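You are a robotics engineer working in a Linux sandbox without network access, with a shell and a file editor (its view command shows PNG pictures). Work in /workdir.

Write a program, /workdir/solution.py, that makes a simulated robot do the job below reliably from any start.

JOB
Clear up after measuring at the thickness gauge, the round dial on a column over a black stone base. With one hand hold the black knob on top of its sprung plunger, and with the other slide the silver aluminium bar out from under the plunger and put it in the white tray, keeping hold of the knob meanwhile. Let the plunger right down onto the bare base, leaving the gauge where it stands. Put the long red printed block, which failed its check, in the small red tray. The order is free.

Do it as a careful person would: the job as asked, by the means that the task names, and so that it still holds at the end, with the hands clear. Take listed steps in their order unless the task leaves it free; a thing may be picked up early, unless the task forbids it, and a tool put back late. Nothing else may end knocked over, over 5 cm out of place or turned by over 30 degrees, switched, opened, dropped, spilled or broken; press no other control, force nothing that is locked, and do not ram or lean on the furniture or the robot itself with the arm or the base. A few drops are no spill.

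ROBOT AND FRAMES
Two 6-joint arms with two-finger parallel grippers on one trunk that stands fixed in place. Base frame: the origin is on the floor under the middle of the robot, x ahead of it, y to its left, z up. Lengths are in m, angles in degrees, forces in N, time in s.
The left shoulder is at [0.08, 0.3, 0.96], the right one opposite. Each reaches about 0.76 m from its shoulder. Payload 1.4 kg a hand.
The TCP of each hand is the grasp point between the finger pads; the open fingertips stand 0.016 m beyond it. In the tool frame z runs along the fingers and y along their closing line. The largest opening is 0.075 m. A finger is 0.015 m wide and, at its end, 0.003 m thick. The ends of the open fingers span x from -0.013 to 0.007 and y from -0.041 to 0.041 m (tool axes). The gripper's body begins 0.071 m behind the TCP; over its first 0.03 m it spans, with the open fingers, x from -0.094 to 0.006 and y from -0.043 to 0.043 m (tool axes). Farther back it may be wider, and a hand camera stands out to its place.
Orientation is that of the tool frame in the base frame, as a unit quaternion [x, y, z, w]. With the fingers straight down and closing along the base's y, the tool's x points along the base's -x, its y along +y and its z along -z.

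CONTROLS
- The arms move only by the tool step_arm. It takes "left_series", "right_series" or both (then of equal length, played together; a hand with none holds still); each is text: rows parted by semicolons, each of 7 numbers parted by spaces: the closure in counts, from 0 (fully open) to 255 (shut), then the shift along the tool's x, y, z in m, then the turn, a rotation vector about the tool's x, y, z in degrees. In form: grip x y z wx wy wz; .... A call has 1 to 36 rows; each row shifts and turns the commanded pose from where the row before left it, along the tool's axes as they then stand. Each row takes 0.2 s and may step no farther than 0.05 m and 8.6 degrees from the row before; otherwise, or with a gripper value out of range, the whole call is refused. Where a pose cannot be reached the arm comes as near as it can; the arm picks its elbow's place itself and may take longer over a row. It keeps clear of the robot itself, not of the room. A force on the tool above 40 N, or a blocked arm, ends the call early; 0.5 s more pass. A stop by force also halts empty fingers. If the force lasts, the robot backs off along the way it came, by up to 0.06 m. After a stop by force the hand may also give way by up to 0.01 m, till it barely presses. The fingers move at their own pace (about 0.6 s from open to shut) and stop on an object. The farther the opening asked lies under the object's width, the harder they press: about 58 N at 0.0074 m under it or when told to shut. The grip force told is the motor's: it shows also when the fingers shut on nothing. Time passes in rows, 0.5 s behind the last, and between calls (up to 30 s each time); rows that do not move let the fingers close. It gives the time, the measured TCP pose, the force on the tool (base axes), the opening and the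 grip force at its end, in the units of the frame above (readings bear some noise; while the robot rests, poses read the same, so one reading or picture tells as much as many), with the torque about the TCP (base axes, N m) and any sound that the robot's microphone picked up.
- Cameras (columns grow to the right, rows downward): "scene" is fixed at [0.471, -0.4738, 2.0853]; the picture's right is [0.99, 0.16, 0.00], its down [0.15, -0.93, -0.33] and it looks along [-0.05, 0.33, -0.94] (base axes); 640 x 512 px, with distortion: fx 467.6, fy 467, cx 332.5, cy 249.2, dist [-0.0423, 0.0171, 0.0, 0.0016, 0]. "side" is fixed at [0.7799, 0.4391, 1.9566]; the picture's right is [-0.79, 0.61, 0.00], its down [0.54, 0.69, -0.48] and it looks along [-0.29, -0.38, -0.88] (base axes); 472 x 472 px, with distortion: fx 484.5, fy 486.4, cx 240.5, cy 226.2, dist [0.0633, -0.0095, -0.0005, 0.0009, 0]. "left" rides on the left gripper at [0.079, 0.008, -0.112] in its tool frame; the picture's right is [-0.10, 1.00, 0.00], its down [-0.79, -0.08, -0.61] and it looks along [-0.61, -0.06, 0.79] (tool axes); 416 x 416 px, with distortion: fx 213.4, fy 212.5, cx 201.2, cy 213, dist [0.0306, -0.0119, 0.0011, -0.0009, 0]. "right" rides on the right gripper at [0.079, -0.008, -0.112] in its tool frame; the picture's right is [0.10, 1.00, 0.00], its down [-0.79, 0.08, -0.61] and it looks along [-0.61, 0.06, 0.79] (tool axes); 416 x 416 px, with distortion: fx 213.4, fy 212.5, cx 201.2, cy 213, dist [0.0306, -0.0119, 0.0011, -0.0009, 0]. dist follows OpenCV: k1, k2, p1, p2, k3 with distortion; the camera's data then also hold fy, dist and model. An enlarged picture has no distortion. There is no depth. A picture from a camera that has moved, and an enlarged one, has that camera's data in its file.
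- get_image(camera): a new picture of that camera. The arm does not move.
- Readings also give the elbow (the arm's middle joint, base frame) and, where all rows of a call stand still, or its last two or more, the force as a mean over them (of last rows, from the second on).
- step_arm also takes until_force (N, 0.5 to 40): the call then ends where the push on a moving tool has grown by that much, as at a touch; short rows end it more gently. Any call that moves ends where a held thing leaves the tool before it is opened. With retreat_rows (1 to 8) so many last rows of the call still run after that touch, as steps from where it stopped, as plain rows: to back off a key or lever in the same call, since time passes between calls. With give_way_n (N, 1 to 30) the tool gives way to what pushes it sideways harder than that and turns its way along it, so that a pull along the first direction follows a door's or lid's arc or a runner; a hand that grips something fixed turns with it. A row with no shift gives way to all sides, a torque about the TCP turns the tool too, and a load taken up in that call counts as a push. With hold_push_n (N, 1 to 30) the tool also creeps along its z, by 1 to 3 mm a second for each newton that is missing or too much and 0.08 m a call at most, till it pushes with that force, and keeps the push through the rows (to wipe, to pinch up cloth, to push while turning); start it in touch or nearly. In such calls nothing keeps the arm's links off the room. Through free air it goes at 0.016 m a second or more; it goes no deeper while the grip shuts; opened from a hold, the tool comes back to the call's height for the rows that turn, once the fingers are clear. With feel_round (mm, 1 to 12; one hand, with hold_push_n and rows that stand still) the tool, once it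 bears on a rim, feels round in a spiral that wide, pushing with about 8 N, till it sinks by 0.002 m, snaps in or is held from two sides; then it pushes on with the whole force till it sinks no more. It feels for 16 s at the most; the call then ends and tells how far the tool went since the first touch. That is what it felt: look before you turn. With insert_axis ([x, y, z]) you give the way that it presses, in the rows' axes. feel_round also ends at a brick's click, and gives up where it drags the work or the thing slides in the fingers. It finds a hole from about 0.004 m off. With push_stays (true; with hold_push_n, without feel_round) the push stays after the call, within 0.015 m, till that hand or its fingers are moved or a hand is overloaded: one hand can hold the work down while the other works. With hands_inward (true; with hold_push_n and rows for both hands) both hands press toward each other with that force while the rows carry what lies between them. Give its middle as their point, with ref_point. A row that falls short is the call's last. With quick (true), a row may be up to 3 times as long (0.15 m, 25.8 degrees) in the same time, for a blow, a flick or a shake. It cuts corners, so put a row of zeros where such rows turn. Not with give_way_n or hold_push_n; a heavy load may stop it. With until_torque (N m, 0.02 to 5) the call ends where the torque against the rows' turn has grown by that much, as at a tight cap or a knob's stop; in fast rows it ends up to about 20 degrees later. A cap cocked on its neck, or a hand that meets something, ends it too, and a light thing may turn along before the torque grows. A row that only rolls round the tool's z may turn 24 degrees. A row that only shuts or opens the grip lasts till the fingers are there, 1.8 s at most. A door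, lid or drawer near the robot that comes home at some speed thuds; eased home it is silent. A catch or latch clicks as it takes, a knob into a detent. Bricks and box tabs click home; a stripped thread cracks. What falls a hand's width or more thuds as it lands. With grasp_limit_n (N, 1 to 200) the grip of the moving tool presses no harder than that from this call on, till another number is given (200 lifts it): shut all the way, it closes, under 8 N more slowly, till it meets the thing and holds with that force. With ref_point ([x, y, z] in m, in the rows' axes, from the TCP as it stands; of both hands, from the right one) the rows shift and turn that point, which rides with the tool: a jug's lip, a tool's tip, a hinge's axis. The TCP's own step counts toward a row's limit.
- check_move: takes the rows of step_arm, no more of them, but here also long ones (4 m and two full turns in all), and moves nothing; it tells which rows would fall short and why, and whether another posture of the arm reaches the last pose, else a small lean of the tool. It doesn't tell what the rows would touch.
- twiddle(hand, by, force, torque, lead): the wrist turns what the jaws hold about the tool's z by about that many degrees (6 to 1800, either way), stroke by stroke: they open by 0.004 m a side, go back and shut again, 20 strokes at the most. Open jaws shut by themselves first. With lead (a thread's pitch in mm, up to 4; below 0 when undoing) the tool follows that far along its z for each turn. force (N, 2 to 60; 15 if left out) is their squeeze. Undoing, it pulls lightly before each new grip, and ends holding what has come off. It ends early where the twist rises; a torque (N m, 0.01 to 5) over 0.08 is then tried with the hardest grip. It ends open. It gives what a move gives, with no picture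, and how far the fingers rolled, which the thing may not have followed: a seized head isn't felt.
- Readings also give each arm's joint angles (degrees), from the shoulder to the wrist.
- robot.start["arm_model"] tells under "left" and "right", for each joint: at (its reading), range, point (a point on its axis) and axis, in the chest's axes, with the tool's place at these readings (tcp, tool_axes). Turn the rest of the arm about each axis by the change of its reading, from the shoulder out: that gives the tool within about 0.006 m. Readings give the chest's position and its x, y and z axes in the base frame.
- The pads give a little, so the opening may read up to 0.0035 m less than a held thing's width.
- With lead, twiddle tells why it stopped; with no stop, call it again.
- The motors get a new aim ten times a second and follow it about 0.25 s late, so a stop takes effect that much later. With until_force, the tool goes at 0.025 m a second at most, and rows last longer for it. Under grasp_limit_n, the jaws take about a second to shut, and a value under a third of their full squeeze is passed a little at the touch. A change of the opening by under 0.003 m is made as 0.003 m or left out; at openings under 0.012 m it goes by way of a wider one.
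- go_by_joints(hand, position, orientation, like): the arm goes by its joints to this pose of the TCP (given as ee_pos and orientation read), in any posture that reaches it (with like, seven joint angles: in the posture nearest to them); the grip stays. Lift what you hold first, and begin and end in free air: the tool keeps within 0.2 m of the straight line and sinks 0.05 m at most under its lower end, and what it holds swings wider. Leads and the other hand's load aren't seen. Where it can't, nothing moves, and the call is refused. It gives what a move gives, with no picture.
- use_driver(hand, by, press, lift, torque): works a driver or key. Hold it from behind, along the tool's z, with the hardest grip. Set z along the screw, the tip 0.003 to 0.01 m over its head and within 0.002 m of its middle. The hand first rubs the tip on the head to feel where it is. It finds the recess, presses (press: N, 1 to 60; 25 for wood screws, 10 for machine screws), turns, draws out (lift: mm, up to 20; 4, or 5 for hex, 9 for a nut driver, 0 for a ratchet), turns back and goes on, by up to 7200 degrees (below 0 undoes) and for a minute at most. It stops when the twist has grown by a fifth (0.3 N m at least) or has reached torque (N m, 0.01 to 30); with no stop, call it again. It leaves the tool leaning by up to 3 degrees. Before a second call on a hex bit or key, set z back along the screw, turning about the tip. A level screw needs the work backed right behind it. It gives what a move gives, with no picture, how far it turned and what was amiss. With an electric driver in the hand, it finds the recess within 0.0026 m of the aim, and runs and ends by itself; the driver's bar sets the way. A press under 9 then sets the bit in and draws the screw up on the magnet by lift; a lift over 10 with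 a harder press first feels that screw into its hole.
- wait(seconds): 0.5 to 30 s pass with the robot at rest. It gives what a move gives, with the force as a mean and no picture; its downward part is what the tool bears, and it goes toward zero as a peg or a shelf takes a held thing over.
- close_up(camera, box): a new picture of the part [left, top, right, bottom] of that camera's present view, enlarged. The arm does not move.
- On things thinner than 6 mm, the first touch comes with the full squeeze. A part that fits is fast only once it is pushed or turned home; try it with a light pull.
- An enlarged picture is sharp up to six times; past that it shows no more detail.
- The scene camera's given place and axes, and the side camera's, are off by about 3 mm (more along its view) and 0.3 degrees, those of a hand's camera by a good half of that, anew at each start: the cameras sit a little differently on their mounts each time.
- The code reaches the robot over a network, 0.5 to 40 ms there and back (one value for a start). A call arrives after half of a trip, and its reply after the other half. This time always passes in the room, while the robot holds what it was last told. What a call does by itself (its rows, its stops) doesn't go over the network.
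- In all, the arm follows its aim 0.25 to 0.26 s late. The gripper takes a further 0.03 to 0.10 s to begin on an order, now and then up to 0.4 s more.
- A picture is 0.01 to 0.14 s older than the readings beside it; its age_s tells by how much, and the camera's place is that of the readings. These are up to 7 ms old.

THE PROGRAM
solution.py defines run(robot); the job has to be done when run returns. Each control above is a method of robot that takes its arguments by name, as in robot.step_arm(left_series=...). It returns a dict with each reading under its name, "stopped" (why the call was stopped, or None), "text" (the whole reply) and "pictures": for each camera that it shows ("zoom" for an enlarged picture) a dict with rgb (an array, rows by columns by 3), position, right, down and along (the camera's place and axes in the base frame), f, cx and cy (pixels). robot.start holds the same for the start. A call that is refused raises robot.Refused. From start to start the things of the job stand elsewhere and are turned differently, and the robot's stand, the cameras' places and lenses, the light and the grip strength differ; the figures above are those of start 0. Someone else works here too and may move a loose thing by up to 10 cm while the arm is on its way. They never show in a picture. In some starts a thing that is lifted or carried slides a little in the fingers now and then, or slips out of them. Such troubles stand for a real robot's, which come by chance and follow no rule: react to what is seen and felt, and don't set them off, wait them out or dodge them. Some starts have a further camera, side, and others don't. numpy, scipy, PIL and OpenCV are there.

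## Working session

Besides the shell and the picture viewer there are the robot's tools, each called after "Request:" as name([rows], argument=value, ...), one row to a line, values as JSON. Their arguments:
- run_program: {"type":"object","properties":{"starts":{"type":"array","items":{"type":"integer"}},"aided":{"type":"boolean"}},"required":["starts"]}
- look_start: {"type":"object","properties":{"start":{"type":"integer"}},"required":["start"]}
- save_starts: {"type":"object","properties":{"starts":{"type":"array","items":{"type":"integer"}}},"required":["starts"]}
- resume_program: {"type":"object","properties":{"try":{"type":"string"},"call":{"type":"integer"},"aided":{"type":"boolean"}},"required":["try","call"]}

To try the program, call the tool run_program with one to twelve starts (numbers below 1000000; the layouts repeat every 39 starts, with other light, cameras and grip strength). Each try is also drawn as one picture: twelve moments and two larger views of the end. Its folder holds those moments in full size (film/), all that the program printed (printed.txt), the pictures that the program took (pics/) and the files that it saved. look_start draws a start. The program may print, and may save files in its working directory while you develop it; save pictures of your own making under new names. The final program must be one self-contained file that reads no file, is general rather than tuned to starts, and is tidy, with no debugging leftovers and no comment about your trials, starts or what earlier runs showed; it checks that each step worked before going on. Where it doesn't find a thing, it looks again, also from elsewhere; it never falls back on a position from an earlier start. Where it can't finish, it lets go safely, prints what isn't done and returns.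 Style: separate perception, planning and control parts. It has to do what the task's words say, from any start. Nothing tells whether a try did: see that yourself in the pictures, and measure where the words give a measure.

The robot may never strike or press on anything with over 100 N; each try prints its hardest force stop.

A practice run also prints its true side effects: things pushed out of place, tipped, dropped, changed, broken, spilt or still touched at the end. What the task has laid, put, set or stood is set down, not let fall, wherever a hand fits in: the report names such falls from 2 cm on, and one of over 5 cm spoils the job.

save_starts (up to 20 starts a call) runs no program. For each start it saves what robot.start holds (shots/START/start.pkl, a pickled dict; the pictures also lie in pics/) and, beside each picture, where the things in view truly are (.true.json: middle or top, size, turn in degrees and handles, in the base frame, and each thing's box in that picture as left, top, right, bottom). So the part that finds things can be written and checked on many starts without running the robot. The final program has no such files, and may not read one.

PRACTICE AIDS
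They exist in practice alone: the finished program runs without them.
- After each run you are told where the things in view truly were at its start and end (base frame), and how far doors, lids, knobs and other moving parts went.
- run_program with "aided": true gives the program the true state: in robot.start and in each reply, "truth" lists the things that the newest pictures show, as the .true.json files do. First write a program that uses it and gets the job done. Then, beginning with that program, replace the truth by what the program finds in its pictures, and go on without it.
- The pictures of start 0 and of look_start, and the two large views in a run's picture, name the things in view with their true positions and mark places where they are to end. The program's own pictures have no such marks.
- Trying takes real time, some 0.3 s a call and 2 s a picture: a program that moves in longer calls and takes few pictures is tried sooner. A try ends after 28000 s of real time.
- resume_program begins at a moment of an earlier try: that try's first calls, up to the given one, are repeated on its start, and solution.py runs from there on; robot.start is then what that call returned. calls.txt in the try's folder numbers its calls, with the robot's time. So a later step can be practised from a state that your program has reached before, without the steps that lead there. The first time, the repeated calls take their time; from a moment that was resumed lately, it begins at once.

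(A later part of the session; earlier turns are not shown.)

```bash
cd /workdir/dev; cat src/25_search.py src/30_eyes.py
```

```text
# ======================================================================================
# Perception: where in a picture a thing may be
# ======================================================================================

MAP_CORNER, MAP_CELLS, MAP_STEP = np.array([0.2, -0.96]), (360, 850), 0.002
SEARCH_RADIUS = 0.82               # from the nearer shoulder


def likeness(rgb, colour):
    """How well each pixel goes with a colour, from 0 to 1. Glare may lighten black and red."""
    r, g, b = np.moveaxis(rgb.astype(np.float32) + 6, -1, 0)
    if colour == "red":
        return np.clip(((r - g - np.abs(g - b)) / (r + g) - 0.04) / 0.08, 0, 1)
    lightness = (r + g + b) / np.percentile(r + g + b, 70)
    greyness = np.clip((np.minimum(np.minimum(r, g), b) / np.maximum(np.maximum(r, g), b) - 0.55) / 0.15, 0, 1)
    return greyness * (np.clip(1.5 - lightness, 0.5, 1) if colour == "black" else np.clip(lightness / 0.2 - 1, 0, 1))


def colour_share(picture, thing, in_front=()):
    """How well the middle of a thing's place in a picture goes with its colour."""
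    mask = np.zeros_like(picture.covered)
    picture.fill(mask, thing.middle + 0.8 * (thing.corners() - thing.middle))
    for other in in_front:
        picture.fill(mask, other.corners(), 0)
    mask = (mask > 0) & (picture.covered == 0)
    return likeness(picture.rgb, thing.colour)[mask].mean() if mask.any() else 0.0


def rectangles(picture, thing, height, count):
    """Poses on the bench at which the picture shows the thing's footprint at the given height."""
    cells = np.dstack(np.meshgrid(*map(np.arange, MAP_CELLS)))
    ground = np.dstack([MAP_CORNER + MAP_STEP * cells, np.full(cells.shape[:2], BENCH + height)])
    uv = picture.project(ground)
    visible = picture.shows(ground.reshape(-1, 3)).reshape(cells.shape[:2])
    view = Picture(dict(rgb=sample(picture.rgb, uv), position=Z, right=X, down=Y, along=Z, f=1, cx=0, cy=0))
    field = view.edge_field(1.5) * visible[..., None]
    half = thing.size[:2] / 2
    coloured = sample(likeness(picture.rgb, thing.colour), uv) * visible
    weight = np.minimum(cv2.blur(coloured, (int(2 * half[1] / MAP_STEP),) * 2) / 0.7, 1)
    weight *= np.hypot(ground[..., 0] - 0.08, np.abs(ground[..., 1]) - 0.3) < SEARCH_RADIUS

    outline = along_outline(*half, 0.003, 0, MAP_STEP)
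    reach = int(np.hypot(*half) / MAP_STEP) + 2
    best, best_yaw = np.zeros_like(coloured), np.zeros_like(coloured)
    for yaw in np.arange(-90, 90, 90 / int(reach * 0.6)):
        points, directions = (part @ turn(Z, yaw).T for part in np.hsplit(outline, 2))
        column, row = np.round(points[:, :2] / MAP_STEP + reach).astype(int).T
        angle = 2 * np.arctan2(directions[:, 0], -directions[:, 1])
        kernel = np.zeros((2 * reach + 1, 2 * reach + 1, 2), np.float32)
        np.add.at(kernel, (row, column), np.stack([np.cos(angle), np.sin(angle)], 1) / len(outline))
        match = sum(cv2.filter2D(field[..., k], -1, kernel[..., k]) for k in (0, 1))
        best_yaw[match > best] = yaw
        best = np.maximum(best, match)

    best *= weight
    found = []
    while len(found) < count and best.max() > 0.08:
        row, column = np.unravel_index(best.argmax(), best.shape)
        found.append(standing(*ground[row, column, :2], best_yaw[row, column]))
        cv2.circle(best, (int(column), int(row)), 4, 0, -1)
    return found


def candidates(picture, thing, count):
    """The likeliest few places of a thing on the bench."""
    rated = []
    for T in rectangles(picture, thing, min(thing.size[2], STONE), 80):
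        fit = Fit(picture, [thing.at(T)], [sliding([0], T[:3, 3], 0.005, 3)])
        fit = fit.refined(fit.amounts, (1.5, 1.0))
        rated.append((fit.score * min(colour_share(picture, fit.things[0]) / 0.7, 1), fit.things[0]))
    best = []
    for _, found in sorted(rated, key=lambda pair: -pair[0]):
        if all(apart(found.pose, other.pose)[0] > 0.025 for other in best):
            best.append(found)
    return best[:count]


# ======================================================================================
# Perception: where the hands and the things truly are
# ======================================================================================

ERROR_SPREAD = np.array([0.7, 0.7, 0.5, 3.0, 1.8, 1.8] + [0.0035] * 3 + [0.6] * 3)
ERROR_DRIFT = np.array([0.3, 0.3, 0.3, 0.8, 0.9, 0.7] + [0.0025] * 3 + [0.4] * 3)
PLAY_IN_GRIP = np.array([0.005, 0.0007, 0.005, 1.5, 7, 1.5])   # of a held thing, in the tool's axes
LIKELY, SURE, CERTAIN = 0.4, 0.5, 0.62     # shares of a thing's edges that a picture bears out


class Calibration:
    """A Kalman filter over the errors of one arm, which drift as its posture changes. In the first
    posture, q, the shift of the arm makes up for what the joints' offsets do to the TCP."""

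    def __init__(self, side, q):
        self.arm, self.posture = Arm(side), q
        ties = np.eye(12)
        ties[6:9, :6] = -self.slopes(q)[:3, :6]
        self.covariance = ties @ np.diag(ERROR_SPREAD ** 2) @ ties.T
        self.mount = None          # correction of the camera's place, in the tool frame

    def slopes(self, q):
        """How the tool shifts and turns with each error."""
        here = self.arm.tool(q)
        others = (Arm(self.arm.side, self.arm.errors + step) for step in np.diag(0.01 * ERROR_SPREAD))
        return np.array([np.concatenate(difference(here, arm.tool(q))) for arm in others]).T / (0.01 * ERROR_SPREAD)

    def doubt(self, q):
        """Six shifts and turns by which the tool may be off in this posture."""
        travelled = np.linalg.norm(q - self.posture)
        self.covariance = self.covariance + np.diag(ERROR_DRIFT ** 2) * min(0.06 + travelled / 60, 1.5)
        self.posture, slopes = q, self.slopes(q)
        return np.linalg.cholesky(slopes @ self.covariance @ slopes.T)

    def learn(self, true_pose, doubt, remaining):
        """Takes in a measured pose of the tool, and the covariance that remains of the doubt."""
        gain = self.covariance @ self.slopes(self.posture).T @ np.linalg.inv(doubt @ doubt.T)
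        for _ in range(4):
            miss = np.concatenate(difference(self.arm.tool(self.posture), true_pose))
            self.arm = Arm(self.arm.side, self.arm.errors + gain @ miss)
        self.covariance = self.covariance - gain @ doubt @ (np.eye(6) - remaining) @ (gain @ doubt).T


def plunger_on(T, height):
    """The plunger of a gauge, with its foot at a height over the base."""
    return PLUNGER.at(T @ standing(PLUNGER_X, 0, 0, STONE + height))


def gauge_with_parts(T):
    """The gauge as after measuring: the bar lies across the base, under the plunger."""
    return [GAUGE.at(T), plunger_on(T, BAR.size[2]), BAR.at(T @ standing(PLUNGER_X + 0.003, 0, 90, STONE))]


def own_freedoms(things, spread):
    """How things may lie other than thought. The first stands on the bench; the others lie on
    or in it, and go along with it."""
    groups = []
    for k, thing in enumerate(things[1:], 1):
        along, across = thing.pose[:3, 0], thing.pose[:3, 1]
        if thing.name == "plunger":
            groups.append(Freedoms([k], thing.middle, np.r_[2 * spread * Z, 0, 0, 0]))
        elif things[0].name == "gauge":
            groups.append(Freedoms([k], thing.middle, [np.r_[2 * spread * along, 0, 0, 0],
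                                                       np.r_[spread / 2 * across, 0, 0, 0], np.r_[0, 0, 0, 2 * Z]]))
        else:
            groups.append(floating([k], thing.middle, 2 * spread, 1500 * spread))
    return groups + [sliding(range(len(things)), things[0].middle, spread, 500 * spread)]


class Eyes:
    """Keeps the poses of the things, by name, and brings them up to date from pictures."""

    def __init__(self, rig):
        self.rig, self.things = rig, {}
        self.doubted = set()       # names of the things that may have gone from their poses
        self.bench = None          # pose of the bench's front edge
        self.overhead = [camera for camera in ("scene", "side") if camera in rig.robot.start["pictures"]]

    def __getitem__(self, kind):
        return self.things[kind.name]

    def knows(self, kind):
        return kind.name in self.things

    def trusts(self, kind):
        return self.knows(kind) and kind.name not in self.doubted

    def keep(self, *things):
        self.things.update({thing.name: thing for thing in things})
        self.doubted -= {thing.name for thing in things}

    def doubt(self, kind):
        self.doubted.add(kind.name)

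    def forget(self, kind):
        self.things.pop(kind.name, None)

    def others(self, *kinds):
        return [thing for name, thing in self.things.items() if name not in [kind.name for kind in kinds]]

    def gauge_parts(self):
        return [GAUGE, PLUNGER] + [BAR] * (self.knows(BAR) and is_over(self[BAR], self[GAUGE]))

    def placed(self, picture, camera):
        """Puts a hand's camera where it truly is, for a picture that has it where it is read."""
        hand = self.rig.hands.get(camera)
        if hand:
            mount = pose() if hand.calibration.mount is None else hand.calibration.mount
            picture.move(hand.pose @ mount @ inverse(hand.read_pose))
        return picture

    def frame(self, camera, points, margin):
        """The part of a camera's view that holds the points, with a margin round them."""
        whole = Picture(self.rig.robot.start["pictures"][camera])
        if camera in self.rig.hands:
            hand = self.rig.hands[camera]
            whole.move(hand.read_pose @ inverse(hand.first_pose))
        if points is None:
            return [0, 0, *whole.size.tolist()]
        uv = self.placed(whole, camera).project(points)
        span = np.ptp(uv, axis=0) + 2 * margin * whole.f / max(np.median(whole.depth(points)), 0.1)
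        size = whole.size * np.clip((span / whole.size).max(), 0.2, 1)
        corner = np.clip((uv.min(0) + uv.max(0) - size) / 2, 0, whole.size - size)
        return np.concatenate([corner, corner + size]).astype(int).tolist()

    def picture(self, camera, points=None, margin=0.0):
        """A close-up of some points, or the whole view, with what the robot covers in it marked."""
        reply = self.rig.robot.close_up(camera=camera, box=self.frame(camera, points, margin))
        picture = self.placed(Picture(reply["pictures"]["zoom"]), camera)
        for side, hand in self.rig.hands.items():
            for finger in (-1, 1):
                points = apply(hand.pose, finger_points(FINGER, hand.opening, finger))
                if (picture.depth(points) > 0.02).all():
                    picture.fill(picture.covered, points)
            body = carried(hand.pose, PALM) if side == camera else hand.spheres() + (0, 0, 0, 0.008)
            for *centre, radius in body[picture.depth(body[:, :3]) > 0.04]:
                column, row = picture.project(np.array(centre)).astype(int).tolist()
                cv2.circle(picture.covered, (column, row), int(radius * picture.f / picture.depth(centre)), 1, -1)
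        picture.covered = cv2.dilate(picture.covered, np.ones((7, 7), np.uint8))
        return picture

    def blockers(self, things):
        return self.others(*things) + [hand.held for hand in self.rig.hands.values() if hand.load]

    def exposed(self, camera, thing):
        """Whether a fixed camera has a thing in view, past the robot."""
        whole, corners = Picture(self.rig.robot.start["pictures"][camera]), thing.corners()
        spheres = np.vstack([hand.spheres() for hand in self.rig.hands.values()])
        spans = np.linalg.norm(whole.project(corners)[:, None] - whole.project(spheres[:, :3]), axis=2)
        free = (spans > (spheres[:, 3] + 0.01) * whole.f / whole.depth(spheres[:, :3])).all(1)
        return (free & whole.shows(corners)).mean() > 0.8

    def examine(self, camera, guess):
        """Fits a thing in a close-up. Gives it, back on the bench, with its parts, and how sure that is."""
        things = gauge_with_parts(guess.pose) if guess.name == GAUGE.name else [guess]
        picture = self.picture(camera, np.vstack([thing.corners() for thing in things]), 0.034)
        errors = (0.005, 2.0) if camera in self.rig.hands else (0.004, 0.15)
        freedoms = own_freedoms(things, 0.008) + [floating(range(len(things)), picture.eye, *errors)]
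        fit = Fit(picture, things, freedoms, self.blockers(things)).solved()
        first = fit.things[0]
        place = picture.on_level(picture.project(first.middle), guess.middle[2])
        levelled = standing(*place[:2], yaw_of(first.pose), guess.pose[2, 3]) @ inverse(first.pose)
        sure = fit.support[0] * min(fit.seen[0] / 60, colour_share(picture, first) / 0.6, 1)
        if guess.name == BLOCK.name and sure > SURE:
            hollow = Fit(picture, [RED_TRAY.at(first.pose)], [floating([0], first.middle, 0.004, 2)]).solved()
            sure *= hollow.support[0] < SURE
        return [thing.at(levelled @ thing.pose) for thing in fit.things], sure

    def search(self, kind, camera):
        """Looks for a thing all over the bench."""
        best, surest = None, SURE
        taken = [other.middle[:2] for other in self.others(kind, PLUNGER) if self.trusts(other)]
        for guess in candidates(self.picture(camera), kind, 8):
            if all(np.linalg.norm(guess.middle[:2] - place) > 0.03 for place in taken):
                things, sure = self.examine(camera, guess)
                if sure > surest:
                    best, surest = things, sure
                if surest > CERTAIN:
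                    break
        if best:
            self.keep(*best)
        return bool(best)

    def find(self, kind):
        """Checks from above that a thing is where it was, else searches for it. A thing that the
        robot covers is taken to have stayed, unless it is in doubt."""
        if self.knows(kind):
            for camera in self.overhead:
                if self.exposed(camera, self[kind]):
                    things, sure = self.examine(camera, self[kind])
                    if sure > SURE:
                        if not self.trusts(kind) or apart(things[0].pose, self[kind].pose)[0] > 0.015:
                            self.keep(*things)
                        return True
                    self.doubt(kind)
        return self.trusts(kind) or any(self.search(kind, camera) for camera in self.overhead)

    def measure_mount(self, hand):
        """Finds from the open fingers how the hand's camera sits."""
        fingers = FINGERS.at(hand.pose)
        picture = self.picture(hand.side, apply(hand.pose, np.vstack([wire.points for wire in FINGERS.solids])), 0.005)
        picture.covered[:] = 0
        fit = Fit(picture, [fingers], [floating([0], picture.eye, 0.0012, 0.12)]).solved()
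        if fit.score > LIKELY:
            hand.calibration.mount = inverse(fit.things[0].pose) @ hand.pose

    def look(self, hand, *kinds, spread=0.002):
        """Measures with the hand's camera where the hand truly is beside these things, how they
        lie, and how its load sits. Gives those of them that the picture bears out."""
        if hand.calibration.mount is None and hand.opening > OPEN - 0.001:
            self.measure_mount(hand)
        things, load = [self[kind] for kind in kinds], [hand.held] if hand.load else []
        here, doubt = hand.pose, hand.calibration.doubt(hand.joints)
        freedoms = own_freedoms(things, spread) + [Freedoms(range(len(things)), here[:3, 3], doubt.T)]
        margin = 0.01 + 2 * np.linalg.norm(doubt[:3], axis=1).max()
        picture = self.picture(hand.side, np.vstack([thing.corners() for thing in things + load]), margin)

        def fitted(looseness):
            play = np.kron(np.eye(2), here[:3, :3].T) * looseness * PLAY_IN_GRIP[:, None]
            in_grip = [Freedoms([len(things)], apply(here, PAD), play) for _ in load]
            return Fit(picture, things + load, in_grip + freedoms, self.others(*kinds)).solved()

        fit = fitted(0.2)
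        if load and fit.support[-1] < 0.75:
            loose = fitted(1.0)
            fit = loose if loose.support[-1] > fit.support[-1] + 0.2 else fit
        if fit.seen[0] < 30 or fit.support[0] < LIKELY or colour_share(picture, fit.things[0], load) < 0.5:
            return []
        error = freedoms[-1].motion(fit.amounts[-6:])
        hand.calibration.learn(inverse(error) @ here, doubt, np.linalg.inv(fit.certainty)[-6:, -6:])
        seen = [k for k in range(len(things)) if fit.support[k] > LIKELY]
        self.keep(*(fit.things[k].at(inverse(error) @ fit.things[k].pose) for k in seen))
        if load and fit.support[-1] > LIKELY:
            hand.load = hand.load.at(inverse(here) @ fit.things[-1].pose)
        return [kinds[k] for k in seen]
```

```bash
cd /workdir/dev; cat src/40_paths.py src/45_plans.py
```

```text
# ======================================================================================
# Planning: free space and paths
# ======================================================================================

REST = np.array([0, -15, 110, 55, 90, 0.0])
# In the frame of the bench's front edge: the bench, and the room behind the strip that is worked
# on, which is left to small parts and to machines.
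WORK_STRIP = 0.29
FURNITURE = Thing("furniture", None, (3, 3, 0), [Box((0, 1), (-1.2, 1.2), (-BENCH, 0))])
BACK_OF_BENCH = Thing("back of the bench", None, (3, 3, 0), [
    Box((WORK_STRIP, 1), (-1.2, 1.2), (0, 0.045)), Box((0.4, 1), (-1.2, 1.2), (0, 0.5))])


class Space:
    """What an arm has to keep clear of: the bench, things, and the other arm. The pose of the
    bench's front edge may still be unknown."""

    def __init__(self, things, bench, other=None):
        self.things, self.bench = things, bench
        self.fixed = [] if bench is None else [FURNITURE.at(bench), BACK_OF_BENCH.at(bench)]
        self.other = None if other is None else other[other[:, 3] > 0]

    def gaps(self, spheres):
        centres, radii = spheres[:, :3], spheres[:, 3]
        gaps = np.min([thing.distance(centres) for thing in self.fixed] or [centres[:, 2] - BENCH], axis=0)
        for thing in self.things:
            near = np.linalg.norm(centres - thing.middle, axis=1) < np.linalg.norm(thing.size) / 2 + 0.1
            if near.any():
                gaps[near] = np.minimum(gaps[near], thing.distance(centres[near]))
        if self.other is not None:
            spans = np.linalg.norm(centres[:, None] - self.other[:, :3], axis=2) - self.other[:, 3]
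            gaps = np.minimum(gaps, spans.min(1))
        return gaps - radii

    def clearance(self, arm, q, hand):
        """The least distance of the arm from anything, its own upper links included."""
        spheres = arm.spheres(q, hand)
        own, links = spheres[:len(hand)], spheres[len(hand):len(hand) + 11]
        spans = np.linalg.norm(own[:, None, :3] - links[:, :3], axis=2) - links[:, 3] - own[:, 3:]
        return min(self.gaps(np.vstack([own, spheres[len(hand) + 3:]])).min(), spans.min() + 0.03)


def passable(arm, ends, hand, space, margin):
    """A test for the postures on a way: they keep the margin, or less where they are near an
    end that itself lies closer to things."""
    gaps = [(arm.tool(q), space.clearance(arm, q, hand)) for q in ends]

    def allowed(q):
        if joint_room(q) < min(1.5, *map(joint_room, ends)):
            return False
        T = arm.tool(q)
        least = min(margin, *(0.7 * gap - 0.001 + 0.12 * apart(T, end)[0] for end, gap in gaps))
        return space.clearance(arm, q, hand) >= least

    return allowed


def find_path(arm, start, goal, hand, space, margin=0.03):
    """Corner points of a free path in joint space, or None."""
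    allowed = passable(arm, (start, goal), hand, space, margin)

    def free(a, b):
        count = int(np.abs((b - a) * (1, 1, 1, 0.6, 0.5, 0.3)).max() / 1.5) + 2
        shares = np.linspace(0, 1, count + 1)[1:-1]
        return all(allowed(a + (b - a) * share) for share in shares[np.argsort(np.abs(shares - 0.5))])

    def length(*corners):
        return sum(np.linalg.norm((b - a) * (1, 1, 1, 0.5, 0.4, 0.25)) for a, b in zip(corners, corners[1:]))

    if free(start, goal):
        return [start, goal]
    random = np.random.default_rng(0)
    vias = [REST]
    for _ in range(400):
        share = np.clip(random.uniform(-0.3, 1.3), 0, 1)
        scatter = random.standard_normal(6) * (15, 20, 20, 20, 15, 15) * random.random()
        vias.append(np.clip(start + (goal - start) * share + scatter, JOINT_LOW + 4, JOINT_HIGH - 4))
    first, last = [], []
    for via in sorted(filter(allowed, vias), key=lambda via: length(start, via, goal))[:120]:
        onward, back = free(via, goal), free(start, via)
        if onward and back:
            return [start, via, goal]
        first += [via] * back
        last += [via] * onward
    for a, b in sorted(itertools.product(first, last), key=lambda pair: length(start, *pair, goal))[:80]:
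        if free(a, b):
            return [start, a, b, goal]
    return None


def low_path(arm, start, goal, hand, space, margin=0.012):
    """A path on which the TCP goes straight, arching no higher than it has to, or None."""
    allowed = passable(arm, (start, goal), hand, space, margin)
    a, b = arm.tool(start)[:3, 3], arm.tool(goal)[:3, 3]
    shares = np.linspace(0, 1, int(np.abs(goal - start).max() / 2) + 8)[1:-1]
    for arch in (0, 0.01, 0.02, 0.035, 0.06):
        path = [arm.joints(pose(arm.tool(start + (goal - start) * share)[:3, :3],
                                a + (b - a) * share + arch * np.sin(np.pi * share) ** 0.6 * Z)) for share in shares]
        if all(map(allowed, path)):
            return [start, *path, goal]
    return None


def straight_path(arm, start, goal, steps=8):
    """A path on which the tool goes straight to a pose, or None."""
    first = arm.tool(start)
    path = [arm.joints(between(first, goal, share)) for share in np.linspace(0, 1, steps + 1)[1:]]
    return [start, *path] if min(map(joint_room, path)) > min(0, joint_room(start) - 1) else None


def way_out(arm, start, hand, space):
    """A short path that leads from among the things, upward if nothing is in the way."""
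    T = arm.tool(start)
    back = np.cross(Z, T[:3, 1])

    def room(path):
        return sum(min(space.clearance(arm, q, hand), 0.015) for q in path)

    shifts = (0.035 * Z, 0.035 * Z + 0.012 * back, -0.05 * T[:3, 2], 0.05 * back + 0.005 * Z)
    paths = [straight_path(arm, start, shifted(T, shift)) for shift in shifts]
    swings = ((0, -4, 0, 0, 0, 0), (-5, -1, 0, 0, 0, 0), (5, -1, 0, 0, 0, 0), (0, -11, 17, -6, 0, 0))
    paths += [list(np.linspace(start, start + swing, 9)) for swing in swings]
    return max(filter(None, paths), key=room)


def eased(arm, path, pace):
    """Postures along a path, at most pace (m) apart at the tool, starting and ending softly."""
    fine = np.vstack([np.linspace(a, b, int(np.abs(b - a).max() / 3) + 1, endpoint=False)
                      for a, b in zip(path, path[1:])] + [path[-1]])
    poses = [arm.tool(q) for q in fine]
    spans = np.array(list(itertools.starmap(apart, zip(poses, poses[1:])))) / (pace, 170 * pace)
    spans = np.maximum(spans.max(1), np.abs(np.diff(fine, axis=0)).max(1) / (250 * pace))
    effort = np.concatenate([[0], np.cumsum(spans + 1e-6)])
    for count in itertools.count(1):
        speed = np.minimum(np.minimum(np.arange(count) + 1, count - np.arange(count)) / 3, 1)
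        if speed.sum() >= effort[-1]:
            marks = np.cumsum(speed) / speed.sum() * effort[-1]
            return np.array([np.interp(marks, effort, angles) for angles in fine.T]).T


# ======================================================================================
# Planning: where to look from, how to take hold and how to set down
# ======================================================================================

HOVER = 0.009                      # of fingers or load over what they are about to go down beside
GRIP_DEPTH = 0.013                 # of the fingertips under a thing's top
KNOB_LIFT = 0.012
AWKWARD = 8                        # cost above which a way of laying a thing down is given up
LET_GO = 0.005                     # how much wider than a thing the fingers open over a tray
SNUG = 0.004                       # play under which a thing goes into a tray nose first
PAD_SPAN = 0.027                   # length over which a slanting finger lies against a thing
COMFORT = np.array([6, 6, 14, 6, 6, 6])        # degrees of room at which a joint costs 1

# tool: the tool's pose in the thing's frame.
Grasp = collections.namedtuple("Grasp", "tool width opening")
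# The load's poses in the tray's frame as it passes the rim and as it is let go, and what the hand
# may miss them by, along its heading and across it.
Berth = collections.namedtuple("Berth", "entry release tolerance")


def strain(q):
    """Cost of a posture; it grows toward the ends of the joints' ranges."""
    if joint_room(q) < 2.5:
        return np.inf
    return ((COMFORT / (q - JOINT_LOW)) ** 2 + (COMFORT.min() / (JOINT_HIGH - q)) ** 2).sum()


def strain_over(arm, T, shift):
    """The greatest strain on motors or links in a pose and in that pose shifted."""
    return max(strain(model.joints(place)) for model in (arm, Arm(arm.side)) for place in (T, shifted(T, shift)))


def crowding(gap, least=0.002):
    return (0.004 / gap) ** 2 if gap > least else np.inf


def cheapest(options, extra):
    """The best of (cost, option) pairs and its whole cost; extra(option) is the part of the
    cost that is slow to work out."""
    best, least = None, np.inf
    for cost, option in sorted(options, key=lambda pair: pair[0]):
        if cost >= least:
            break
        cost += extra(option)
        if cost < least:
            best, least = option, cost
    return best, least


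def pinch(rotation, place, tips):
    """The tool with its pads over a place and its lowest fingertip at the given height."""
    lowest = (finger_points(FINGER[:2], 0, 1) @ rotation[2]).min()
    return pose(rotation, (*(place - rotation[:2] @ PAD), tips - lowest))


def viewpoint(arm, point, heading, pitch, space):
    """A posture with the fingers pointing at a point from a safe distance, about as given."""
    straight = (arm.heading_to(point) - heading + 180) % 360 - 180
    options = []
    for back, share, steepness in itertools.product((0.08, 0.1, 0.13, 0.16, 0.2), np.linspace(0, 1, 6), (0, -10, 10, -20)):
        rotation = tool_rotation(heading + share * straight, pitch + share * (50 - pitch) + steepness)
        T = pose(rotation, point - back * rotation[:, 2])
        options.append((strain_over(arm, T, 0.01 * Z) + 20 * back + share + abs(steepness) / 30, arm.joints(T)))
    hand = hand_spheres(OPEN)
    return cheapest(options, lambda q: crowding(space.clearance(arm, q, hand), 0.035))[0]


def gripped(thing, T):
    """A thing in the tool frame, once the fingers at T have shut on it and squared it up."""
    skew = (yaw_of(thing.pose) - heading_and_pitch(T)[0] + 45) % 90 - 45
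    load = thing.at(inverse(T) @ swivel(apply(T, PAD), -skew) @ thing.pose)
    return load.at(shifted(load.pose, -load.middle[1] * Y))


def skewed(tool, width, skew, room):
    """A grasp that meets a thing askew by some degrees, with some room beside the fingers."""
    span = width / np.cos(np.radians(skew)) + PAD_SPAN * abs(np.tan(np.radians(skew)))
    return Grasp(swivel(apply(tool, PAD), skew) @ tool, width, min(span + room, OPEN))


def holds(thing):
    """Tool poses and widths for pinching a lying thing from above: across its length, or across
    its width at the middle or toward the nearer end."""
    length, width, height = thing.size
    for heading, pitch in itertools.product((0, 90, 180, 270), range(34, 125, 5)):
        span, offsets = (length, [0]) if heading % 180 else (width, [0, 0.27 * length] if pitch < 60 else [0])
        for offset in offsets if span < OPEN else ():
            yield pinch(tool_rotation(heading, pitch), -offset * turn(Z, heading)[:2, 0], height - GRIP_DEPTH), span


def approach(arm, thing, tool, width, space, skews=(0,)):
    """The best grasp that leads to a hold, and its cost. That favours a square grasp with room
    beside the fingers, a steep hand and the thing's middle."""
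    options = []
    for skew in skews if width < OPEN - 0.02 else (0,):
        for room in (0.026,) if skew else (0.012, 0.026):
            grasp = skewed(tool, width, skew, room)
            options.append((strain_over(arm, thing.pose @ grasp.tool, 0.04 * Z) + (skew / 15) ** 2
                            + 0.008 / (grasp.opening - width), grasp))

    def crowded(grasp):
        hand = hand_spheres(grasp.opening, 0.005, 0.004)
        return crowding(space.clearance(arm, arm.joints(thing.pose @ grasp.tool), hand))

    best, cost = cheapest(options, crowded)
    return best, cost + ((heading_and_pitch(tool)[1] - 65) / 45) ** 2 + 20 * abs(apply(tool, PAD)[0])


def beds(kind, tray):
    """The ways in which a thing lies in the middle of a tray with play all round: (yaw, play)."""
    yaws = np.arange(0, 360, 3)
    plays = np.array([(tray.size[:2] / 2 - TRAY_WALL - np.abs(turn(Z, yaw)[:2, :2]) @ kind.size[:2] / 2).min()
                      for yaw in yaws])
    return [(yaw, play) for yaw, play in zip(yaws, plays) if play > 0.62 * plays.max()]


def berths(load, tray):
    """Ways to lower the load, whose pose is that in the tool frame, to the floor of a tray: its
    pose there, the way back up, and the hand's tolerance. A snug fit is entered nose first and on
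    a slant, so that the nose finds the wall."""
    by_ends = abs(load.pose[1, 0]) > 0.7
    for yaw, play in beds(load, tray):
        if play > SNUG:
            tilts, slant, tolerance = range(-20, 21, 5), 0, (min(play / 3, 0.003),) * 2
        elif by_ends:
            tilts, slant, tolerance = (0,), 0, (0.002, play / 3)
        else:
            tilts, slant, tolerance = (-12, 12), 0.5, (0.0017, 0.0013)
        for tilt in tilts:
            lying = load.at(pose(turn(Z, yaw) @ turn(Y, tilt)))
            nose = slant * np.sign(tilt) * turn(Z, yaw)[:, 0]
            place = (*-lying.middle[:2], TRAY_FLOOR - lying.corners()[:, 2].min())
            yield shifted(lying.pose, place + 0.018 * nose), Z - nose, tolerance


def placement(arm, load, width, tray, space, near=None):
    """The best berth in which the load is let go as low as the fingers can follow, and its cost."""
    to_tool, depth, options = inverse(load.pose), tray.size[2] - TRAY_FLOOR, []
    for lying, way, tolerance in berths(load, tray):
        T, up = tray.pose @ lying @ to_tool, tray.pose[:3, :3] @ way
        fall = load.at(lying).middle[2] - TRAY_FLOOR - load.size[2] / 2
        cost = (strain_over(arm, T, depth * up + 2 * HOVER * Z) + fall / 0.008 + (0.0008 / min(tolerance)) ** 2
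                + (min(heading_and_pitch(T)[1] - 55, 0) / 30) ** 2)
        options.append((cost + (0 if near is None else apart(T, near)[1] / 15), (T, up, lying, way, tolerance)))
    hand = hand_spheres(width + LET_GO, 0.003, 0.005)

    def rise(option):
        spheres, up = carried(option[0], hand), np.r_[option[1], 0]
        return next((height for height in np.arange(0, 0.017, 0.001)
                     if space.gaps(spheres + height * up).min() > 0.0025), np.inf)

    best, cost = cheapest(options, lambda option: rise(option) / 0.008)
    if best is None:
        return None, cost
    lying, way, tolerance = best[2:]
    return Berth(shifted(lying, depth * way), shifted(lying, rise(best) * way), tolerance), cost


def free_spots(thing, space, origin):
    """Poses on the bench near the origin that keep a thing apart from all others."""
    beside = apply(inverse(space.bench), origin)[1]
    for x, y in itertools.product((0.06, 0.09, 0.13), beside + np.linspace(-0.2, 0.2, 9)):
        spot = space.bench @ pose(place=(x, y, 0))
        if all(other.distance(spot[None, :3, 3])[0] > thing.size[0] / 2 + 0.03 for other in space.things):
            yield from (spot @ pose(turn(Z, yaw)) for yaw in range(0, 360, 15))


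def stopover(arm, load, tray, space, origin):
    """The tool's pose for setting its load down on the bench, near the origin, and its cost. If
    there is a tray, the load has to lie so that it can be taken anew in a way that serves for that."""
    suited = [(tool, width) for tool, width in (holds(load) if tray else ())
              if placement(arm, load.at(inverse(tool)), width, tray, space)[1] < 0.8 * AWKWARD]
    if tray and not suited:
        return None, np.inf
    to_tool, hand = inverse(load.pose), hand_spheres(OPEN, padding=0.004)
    options = [(strain_over(arm, T @ to_tool, 0.03 * Z) + 4 * np.linalg.norm(T[:2, 3] - origin[:2]), T)
               for T in free_spots(load, space, origin)]

    def extra(T):
        if space.clearance(arm, arm.joints(T @ to_tool), hand) < 0.005:
            return np.inf
        return min((approach(arm, load.at(T), *hold, space)[1] for hold in suited), default=0)

    best, cost = cheapest(options, extra)
    return (None if best is None else best @ to_tool), cost


def choose_grasp(arm, thing, tray, space, near=None):
    """The best grasp that also serves to lay the thing in the tray; failing that, the best one
    that serves for a stopover; or None."""
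    options = []
    for tool, width in holds(thing):
        grasp, cost = approach(arm, thing, tool, width, space, (0, -10, 10, -20, 20, -30, 30))
        if grasp:
            cost += 0 if near is None else apart(thing.pose @ grasp.tool, near)[1] / 15
            options.append((cost, (grasp, thing.at(inverse(tool)))))

    def direct(option):
        cost = placement(arm, option[1], option[0].width, tray, space)[1]
        return cost if cost < 0.8 * AWKWARD else np.inf

    best, least = cheapest(options, direct)
    for cost, (grasp, load) in sorted(options, key=lambda pair: pair[0])[:3]:
        if least > cost + AWKWARD and stopover(arm, load, tray, space, thing.middle)[1] < np.inf:
            return grasp
    return best and best[0]


def knob_grasp(arm, plunger, space):
    """The tool's pose for holding the knob, in the plunger's frame, and its cost."""
    knob = apply(plunger.pose, KNOB_HEIGHT * Z)
    options = []
    for swing, pitch in itertools.product((0, -15, 15, -30, 30), (15, 5, 25, -5)):
        rotation = tool_rotation(arm.heading_to(knob) + swing, pitch)
        T = pose(rotation, knob - rotation @ (PAD / 2))
        options.append((max(strain_over(arm, T, KNOB_LIFT * Z), strain_over(arm, T, -BAR.size[2] * Z))
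                        + abs(swing) / 60 + abs(pitch - 15) / 60, T))
    hand = hand_spheres(OPEN)
    best, cost = cheapest(options, lambda T: crowding(space.clearance(arm, arm.joints(T), hand) / 4))
    return (None if best is None else inverse(plunger.pose) @ best), cost


def end_grasp(arm, bar, space):
    """A grasp of the bar from its nearer end, as far in as there is room for, and its cost. Where
    the arm cannot line up with the bar, the grasp is askew."""
    end = np.sign((arm.root - bar.middle) @ bar.pose[:3, 0])
    heading = 90 + 90 * end
    swing = np.clip((arm.heading_to(bar.middle) - yaw_of(bar.pose) - heading + 180) % 360 - 180, -42, 42)
    options = []
    for pitch, inset, share in itertools.product(range(8, 52, 2), np.arange(0.012, 0.05, 0.004), (0, 0.4, 0.7, 0.85, 1)):
        tool = pinch(tool_rotation(heading, pitch), np.array([end * (bar.size[0] / 2 - inset), 0]), 0.005)
        grasp = skewed(tool, bar.size[1], share * swing, 0.02)
        T = bar.pose @ grasp.tool
        options.append((strain_over(arm, T, 0.05 * np.cross(Z, T[:3, 1])) + 25 * (0.05 - inset) + 8 * share
                        + min((pitch - 39) ** 2 / 64, abs(pitch - 39) / 8), grasp))

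    def extra(grasp):
        T, hand = bar.pose @ grasp.tool, hand_spheres(grasp.opening, 0.005)
        beside = (hand[:, 3] == 0) & (apply(grasp.tool, hand[:, :3])[:, 2] < bar.size[2])
        gaps = [space.gaps(carried(backed(T, way), hand[~beside])).min() for way in (0, 0.03, 0.06)]
        return 4 * crowding(min(gaps)) + crowding(space.clearance(arm, arm.joints(T), hand)) / 10

    return cheapest(options, extra)


def last_rest(bar, gauge, T):
    """The shift that draws the bar toward the tool at T as far as the gauge's base still bears it."""
    bounds = gauge.size[:2] / 2 - 0.012
    wanted = apply(inverse(gauge.pose), bar.middle + 0.1 * np.cross(Z, T[:3, 1]))
    return apply(gauge.pose, (*np.clip(wanted[:2], -bounds, bounds), wanted[2])) - bar.middle
```

```bash
cd /workdir/dev; cat src/50_control.py; cat hooks.py ed.py
```

```text
# ======================================================================================
# Control: moving the arms and working the fingers
# ======================================================================================

ROWS_PER_CALL = 36
TRAVEL, CARRY, SLOW = 0.04, 0.025, 0.01                        # paces, in m a row
CREEP = 0.006                                                  # m between two readings
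FRICTION_LAG = np.array([0.1, 0.55, 0.25, 0.2, 0.15, 0.15])    # degrees that a joint trails by
MOST_SAG = 3.0                                                 # degrees; bounds the push when blocked
FINE_STEPS = np.array([0.5, 0.2, 0.4, 0.6, 0.6, 0.6])          # the shoulder sticks: spare it
OFFSET_PACE = 0.8                                              # degrees a row; see Hand.paced
READING_WEIGHTS = np.diag([1 / 0.0001] * 3 + [1 / 0.07] * 3)


class Setback(Exception):
    """A step did not work out."""


def strictness(T, along, across, up, angle=1.5):
    """Weights for missing a pose, from what may be missed along the hand's heading, along its
    closing line and upward (m), and in angle (degrees)."""
    axes = np.array([np.cross(T[:3, 1], Z) / along, T[:3, 1] / across, Z / up])
    return np.block([[axes, np.zeros((3, 3))], [np.zeros((3, 3)), np.eye(3) / angle]])


class Hand:
    """One arm with its gripper. Poses are true ones, as far as the calibration knows them."""

    def __init__(self, rig, side):
        self.rig, self.side = rig, side
        self.nominal = Arm(side)
        self.read()
        self.first_pose = self.read_pose
        self.calibration = Calibration(side, self.joints)
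        self.closure, self.load = 0, None                      # load: a thing, in the tool frame
        self.restart()

    def read(self):
        readings = self.rig.readings
        rotation = Rotation.from_quat(readings[self.side + "_orientation"]).as_matrix()
        self.read_pose = pose(rotation, readings[self.side + "_ee_pos"])
        rounded = np.delete(readings[self.side + "_joint angles"], 2)
        self.joints = self.nominal.nudged(rounded, self.read_pose, READING_WEIGHTS, np.full(6, 0.1))
        self.opening = readings[self.side + "_grip_width"]

    def restart(self):
        """Takes the place where the arm stands for the one that it was told."""
        self.aim, self.order, self.sag, self.way = self.read_pose, self.joints, np.zeros(6), np.zeros(6)

    @property
    def arm(self):
        return self.calibration.arm

    @property
    def pose(self):
        return self.arm.tool(self.joints)

    @property
    def held(self):
        return self.load.at(self.pose @ self.load.pose)

    def shape(self):
        """Spheres round the hand and its load, in the tool frame."""
        spheres = hand_spheres(self.opening)
        return np.vstack([spheres, as_spheres(self.load.edges(Z, 0.008)[0])]) if self.load else spheres

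    def spheres(self):
        return self.arm.spheres(self.joints, self.shape())

    def send(self, aims, **options):
        rows = []
        for aim in aims:
            step, self.aim = inverse(self.aim) @ aim, aim
            spin = np.degrees(Rotation.from_matrix(step[:3, :3]).as_rotvec())
            rows.append("%d %.5f %.5f %.5f %.3f %.3f %.3f" % (self.closure, *step[:3, 3], *spin))
        for first in range(0, len(rows), ROWS_PER_CALL):
            series = {self.side + "_series": ";".join(rows[first:first + ROWS_PER_CALL])}
            stopped = self.rig.step(**series, **options)
            if stopped:
                self.restart()
                raise Setback(f"the {self.side} arm was stopped: {stopped}")

    def paced(self, postures):
        """Puts in further postures where the offsets between links and motors change quickly, as
        they do near a stretched elbow: they follow slowly, and till then the tool is astray."""
        postures = [self.joints, *postures]
        changes = np.abs(np.diff([self.arm.link_angles(q) - q for q in postures], axis=0)).max(1)
        return np.vstack([np.linspace(a, b, int(change / OFFSET_PACE) + 2)[1:]
                          for a, b, change in zip(postures, postures[1:], changes)])

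    def follow(self, postures):
        """Goes through postures. Each joint is told to go farther than it is meant to, by its
        friction and by what it has been seen to sag."""
        orders, last = [], self.joints
        for q in self.paced(postures):
            turning = np.abs(q - last) > 0.1
            self.way, last = np.where(turning, np.sign(q - last), self.way), np.where(turning, q, last)
            orders.append(np.clip(q + self.sag + FRICTION_LAG * self.way, JOINT_LOW, JOINT_HIGH))
        orders, self.order = [(self.order + orders[0]) / 2] + orders, orders[-1]
        self.send([self.nominal.tool(order) for order in orders])
        seen = self.order - self.joints - FRICTION_LAG * self.way
        self.sag = np.clip(self.sag + 0.7 * (seen - self.sag), -MOST_SAG, MOST_SAG)

    def move(self, path, pace):
        if path is None:
            raise Setback(f"the {self.side} arm has no free way")
        self.follow(eased(self.arm, path, pace))

    def glide(self, goal, pace=SLOW):
        self.move(straight_path(self.arm, self.joints, goal), pace)

    def miss(self, goal, weights):
        return np.abs(weights @ np.concatenate(difference(self.pose, goal))).max()

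    def settle(self, goal, weights, tries=8):
        """Corrects the pose in small steps until it is within the weights of the goal."""
        for _ in range(tries):
            if self.miss(goal, weights) <= 1:
                break
            self.follow([self.arm.nudged(self.joints, goal, weights, FINE_STEPS)])

    def creep(self, goal, weights, tries=4):
        """Goes straight to a goal in short steps, each of which makes up for the last one's miss."""
        distance, angle = apart(self.pose, goal)
        path = straight_path(self.arm, self.joints, goal, round(max(distance / CREEP, angle / 3, 1)))
        if path is None:
            raise Setback(f"the {self.side} arm does not reach that far")
        for last, q in zip(path, path[1:]):
            self.follow([self.arm.nudged(self.joints + q - last, self.arm.tool(q), weights, FINE_STEPS)])
        self.settle(goal, weights, tries)

    def open(self, opening=OPEN):
        self.closure, self.load = int(round(255 * (1 - min(opening / OPEN, 1)))), None
        self.send([self.aim] * 2)

    def shut(self, force):
        self.closure = 255
        self.send([self.aim] * 3, grasp_limit_n=force)

    def grips(self, width, slack=0.004):
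        return self.closure == 255 and -0.005 < self.opening - width < slack


class Rig:
    """The robot with its latest readings."""

    def __init__(self, robot):
        self.robot, self.readings = robot, robot.start
        self.hands = {side: Hand(self, side) for side in ("left", "right")}

    def other(self, hand):
        return self.hands["left" if hand.side == "right" else "right"]

    def note(self, readings):
        self.readings = readings
        for hand in self.hands.values():
            hand.read()

    def wait(self, seconds):
        self.note(self.robot.wait(seconds=seconds))

    def step(self, **arguments):
        """Calls step_arm; gives why it was stopped, if it was."""
        try:
            self.note(self.robot.step_arm(**arguments))
        except self.robot.Refused as refusal:
            return str(refusal)
        return self.readings["stopped"]




# ---------------- dev hooks
import pickle,time,traceback
np.set_printoptions(precision=4,suppress=True,linewidth=200)
_L={'follow':[],'fits':[],'pic':None,'n':0,'rig':None,'truth':None}
_F=open('log.txt','w');_print=print
def print(*a,**k):
    k.pop('file',None);_print(*a,file=_F,**k);_F.flush()
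def _wrap(cls,name,after=None,before=None):
    old=getattr(cls,name)
    def new(self,*a,**k):
        if before: before(self,*a,**k)
        r=old(self,*a,**k)
        if after: after(self,r,*a,**k)
        return r
    setattr(cls,name,new)
def _t(): return '%6.1f'%_L['rig'].readings['t']
def _nm(a): return ','.join(getattr(x,'name',getattr(x,'side','')) for x in a if hasattr(x,'name') or hasattr(x,'side'))
class _Px:
    def __init__(s,r): s._r=r
    def __getattr__(s,n): return getattr(s._r,n)
    def close_up(s,**k):
        r=s._r.close_up(**k);t=r.get('truth')
        if isinstance(t,dict): t=t.get('things',t)
        _L['truth']=t;_L['cam']=k['camera'];return r
def _rig(self,r,robot): _L['rig']=self;self.robot=_Px(robot)
_wrap(Rig,'__init__',_rig)
def _step(self,r,**k):
    ex=[f'{a}: {b}' for a,b in self.readings.items() if a=='stopped' and b or 'reach' in a or 'sound' in a or 'hear' in a]
    if r or ex: print(_t(),'  !!',r,ex)
_wrap(Rig,'step',_step)
def _fol(self,r,post):
    _L['follow'].append((self.side,_L['rig'].readings['t'],np.array(post),self.joints,self.way,self.sag.copy(),self.order,self.closure,_L['rig'].readings[self.side+'_contact_force']))
_wrap(Hand,'follow',_fol)
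def _set0(self,*a,**k): _L['n']=len(_L['follow']);_L['m']=difference(self.pose,a[0])[0]
def _set(self,r,goal,w,*a,**k):
    if len(_L['follow'])>_L['n']: print(_t(),'   settle',self.side[0],len(_L['follow'])-_L['n'],np.round(1000*_L['m'],1),'->',np.round(1000*difference(self.pose,goal)[0],1),'%.1f'%self.miss(goal,w))
_wrap(Hand,'settle',_set,_set0)
def _cr0(self,goal,*a,**k): _L['c']=(len(_L['follow']),self.pose[:3,3],goal)
def _cr(self,r,goal,*a,**k):
    n,p,g=_L['c'];d=g[:3,3]-p;d/=np.linalg.norm(d)+1e-9;P=np.array([self.arm.tool(f[3])[:3,3]-p for f in _L['follow'][n:]]);off=P-np.outer(P@d,d)
    print(_t(),'   creep',self.side[0],len(P),'len %.0f'%(1000*np.linalg.norm(g[:3,3]-p)),'off',np.round(1000*np.linalg.norm(off,axis=1),1),'F',_L['rig'].readings[self.side+'_contact_force'])
_wrap(Hand,'creep',_cr,_cr0)
def _grip(self,r,*a): print(_t(),'   grip',self.side[0],a,'%.1f'%(1000*self.opening),_L['rig'].readings[self.side+'_grip_force'])
_wrap(Hand,'shut',_grip)
def _sol(self,r,*a):
    p=self.picture;_L['last']=r
    uv=r.linearised(r.amounts,4)[0]
    im=p.rgb[:,:,::-1].copy();im[p.covered>0]=(im[p.covered>0]*0.8+np.array([50,20,0])).astype(np.uint8)
    for u,v in uv: cv2.circle(im,(int(u*16),int(v*16)),10,(0,255,0),-1,cv2.LINE_AA,4)
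    k=len(_L['fits']);cv2.putText(im,f'{k} {_t()} {r.things[0].name} {r.support[0]:.2f}',(4,16),0,0.55,(255,0,255),2)
    cv2.imwrite(f'fit{k:03d}.jpg',im)
    _L['fits'].append(dict(t=_L['rig'].readings['t'],rgb=cv2.imencode('.png',p.rgb)[1],cov=cv2.imencode('.png',p.covered)[1],eye=p.eye,axes=p.axes,f=p.f,centre=p.centre,start=[(t.name,t.pose) for t in self.start],end=[(t.name,t.pose) for t in r.things],fr=[(g.members,g.pivot,g.twists) for g in self.freedoms],bl=[(t.name,t.pose) for t in self.blockers],support=r.support,seen=r.seen,truth=_L['truth'],cam=_L['cam'],hands={n:(h.pose,h.read_pose,h.joints,h.opening) for n,h in _L['rig'].hands.items()}))
_wrap(Fit,'solved',_sol)
def _lk0(self,hand,*a,**k): _L['p0']=hand.pose
def _lk(self,r,hand,*kinds,**k):
    F=_L['last'];sh,sp=difference(_L['p0'],hand.pose)
    print(_t(),f'  look#{len(_L["fits"])-1}',hand.side[0],_nm(kinds),len(r),np.round(F.support,2),F.seen,'corr',np.round(sh*1000,1),np.round(sp,1),'own',np.round(F.amounts[:-6],1))
_wrap(Eyes,'look',_lk,_lk0)
def _ex(self,r,cam,g): print(_t(),f'  examine#{len(_L["fits"])-1}',cam,g.name,'%.2f'%r[1],np.round(r[0][0].middle,3),'%.0f'%yaw_of(r[0][0].pose),np.round(_L['last'].support,2))
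_wrap(Eyes,'examine',_ex)
def _mm(self,r,hand): print(_t(),'  mount',hand.side,'%.2f'%_L['last'].score,None if hand.calibration.mount is None else np.round(1000*hand.calibration.mount[:3,3],1))
_wrap(Eyes,'measure_mount',_mm)
for _n in [n for n in vars(Worker) if not n.startswith('_') and n not in('space','travel','look','check_load','run','fallen','check_knob','plunger_rest','withdraw','choose_end')]:
    _wrap(Worker,_n,None,(lambda n:lambda self,*a,**k:print(_t(),n,self.hand.side[0],_nm(a)))(_n))
_rp=Job.report
def _rep(self,what,sb):
    if sb: _print('NOT DONE',what,sb)
    return _rp(self,what,sb)
Job.report=_rep
def _wf(name,show):
    old=globals()[name]
    def new(*a,**k):
        r=old(*a,**k)
        if r is not None and (type(r) is not tuple or r[0] is not None): print(_t(),'   plan',name,show(r))
        return r
    globals()[name]=new
_g=lambda g:'w%.0f o%.0f hp%s x%.0f'%(g.width*1e3,g.opening*1e3,np.round(heading_and_pitch(g.tool)),1e3*apply(g.tool,PAD)[0])
_wf('choose_grasp',_g);_wf('end_grasp',lambda r:_g(r[0])+' c%.1f'%r[1])
_si=Setback.__init__
def _sb(self,*a): print(_t(),'SETBACK',*a);_print(_t(),str(a[0])[:90]);Exception.__init__(self,*a)
Setback.__init__=_sb
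_run=run
def run(robot):
    t=time.time()
    try: _run(robot)
    except Exception as e: traceback.print_exc(file=_F);_print('CRASH',repr(e))
    finally:
        pickle.dump({k:_L[k] for k in('follow','fits')},open('log.pkl','wb'));print('real %.0f s, cpu %.0f'%(time.time()-t,time.process_time()))
def sub(f,a,b,n=1):
    s=open('/workdir/dev/src/'+f).read();assert s.count(a)>=1,(f,a);assert n==0 or s.count(a)==n,(f,a,s.count(a));open('/workdir/dev/src/'+f,'w').write(s.replace(a,b))
def cut(f,a,b,new):
    s=open('/workdir/dev/src/'+f).read();assert s.count(a)==1,(f,a,s.count(a));i=s.index(a);j=s.index(b,i+len(a)) if b else len(s);open('/workdir/dev/src/'+f,'w').write(s[:i]+new+s[j:])
```

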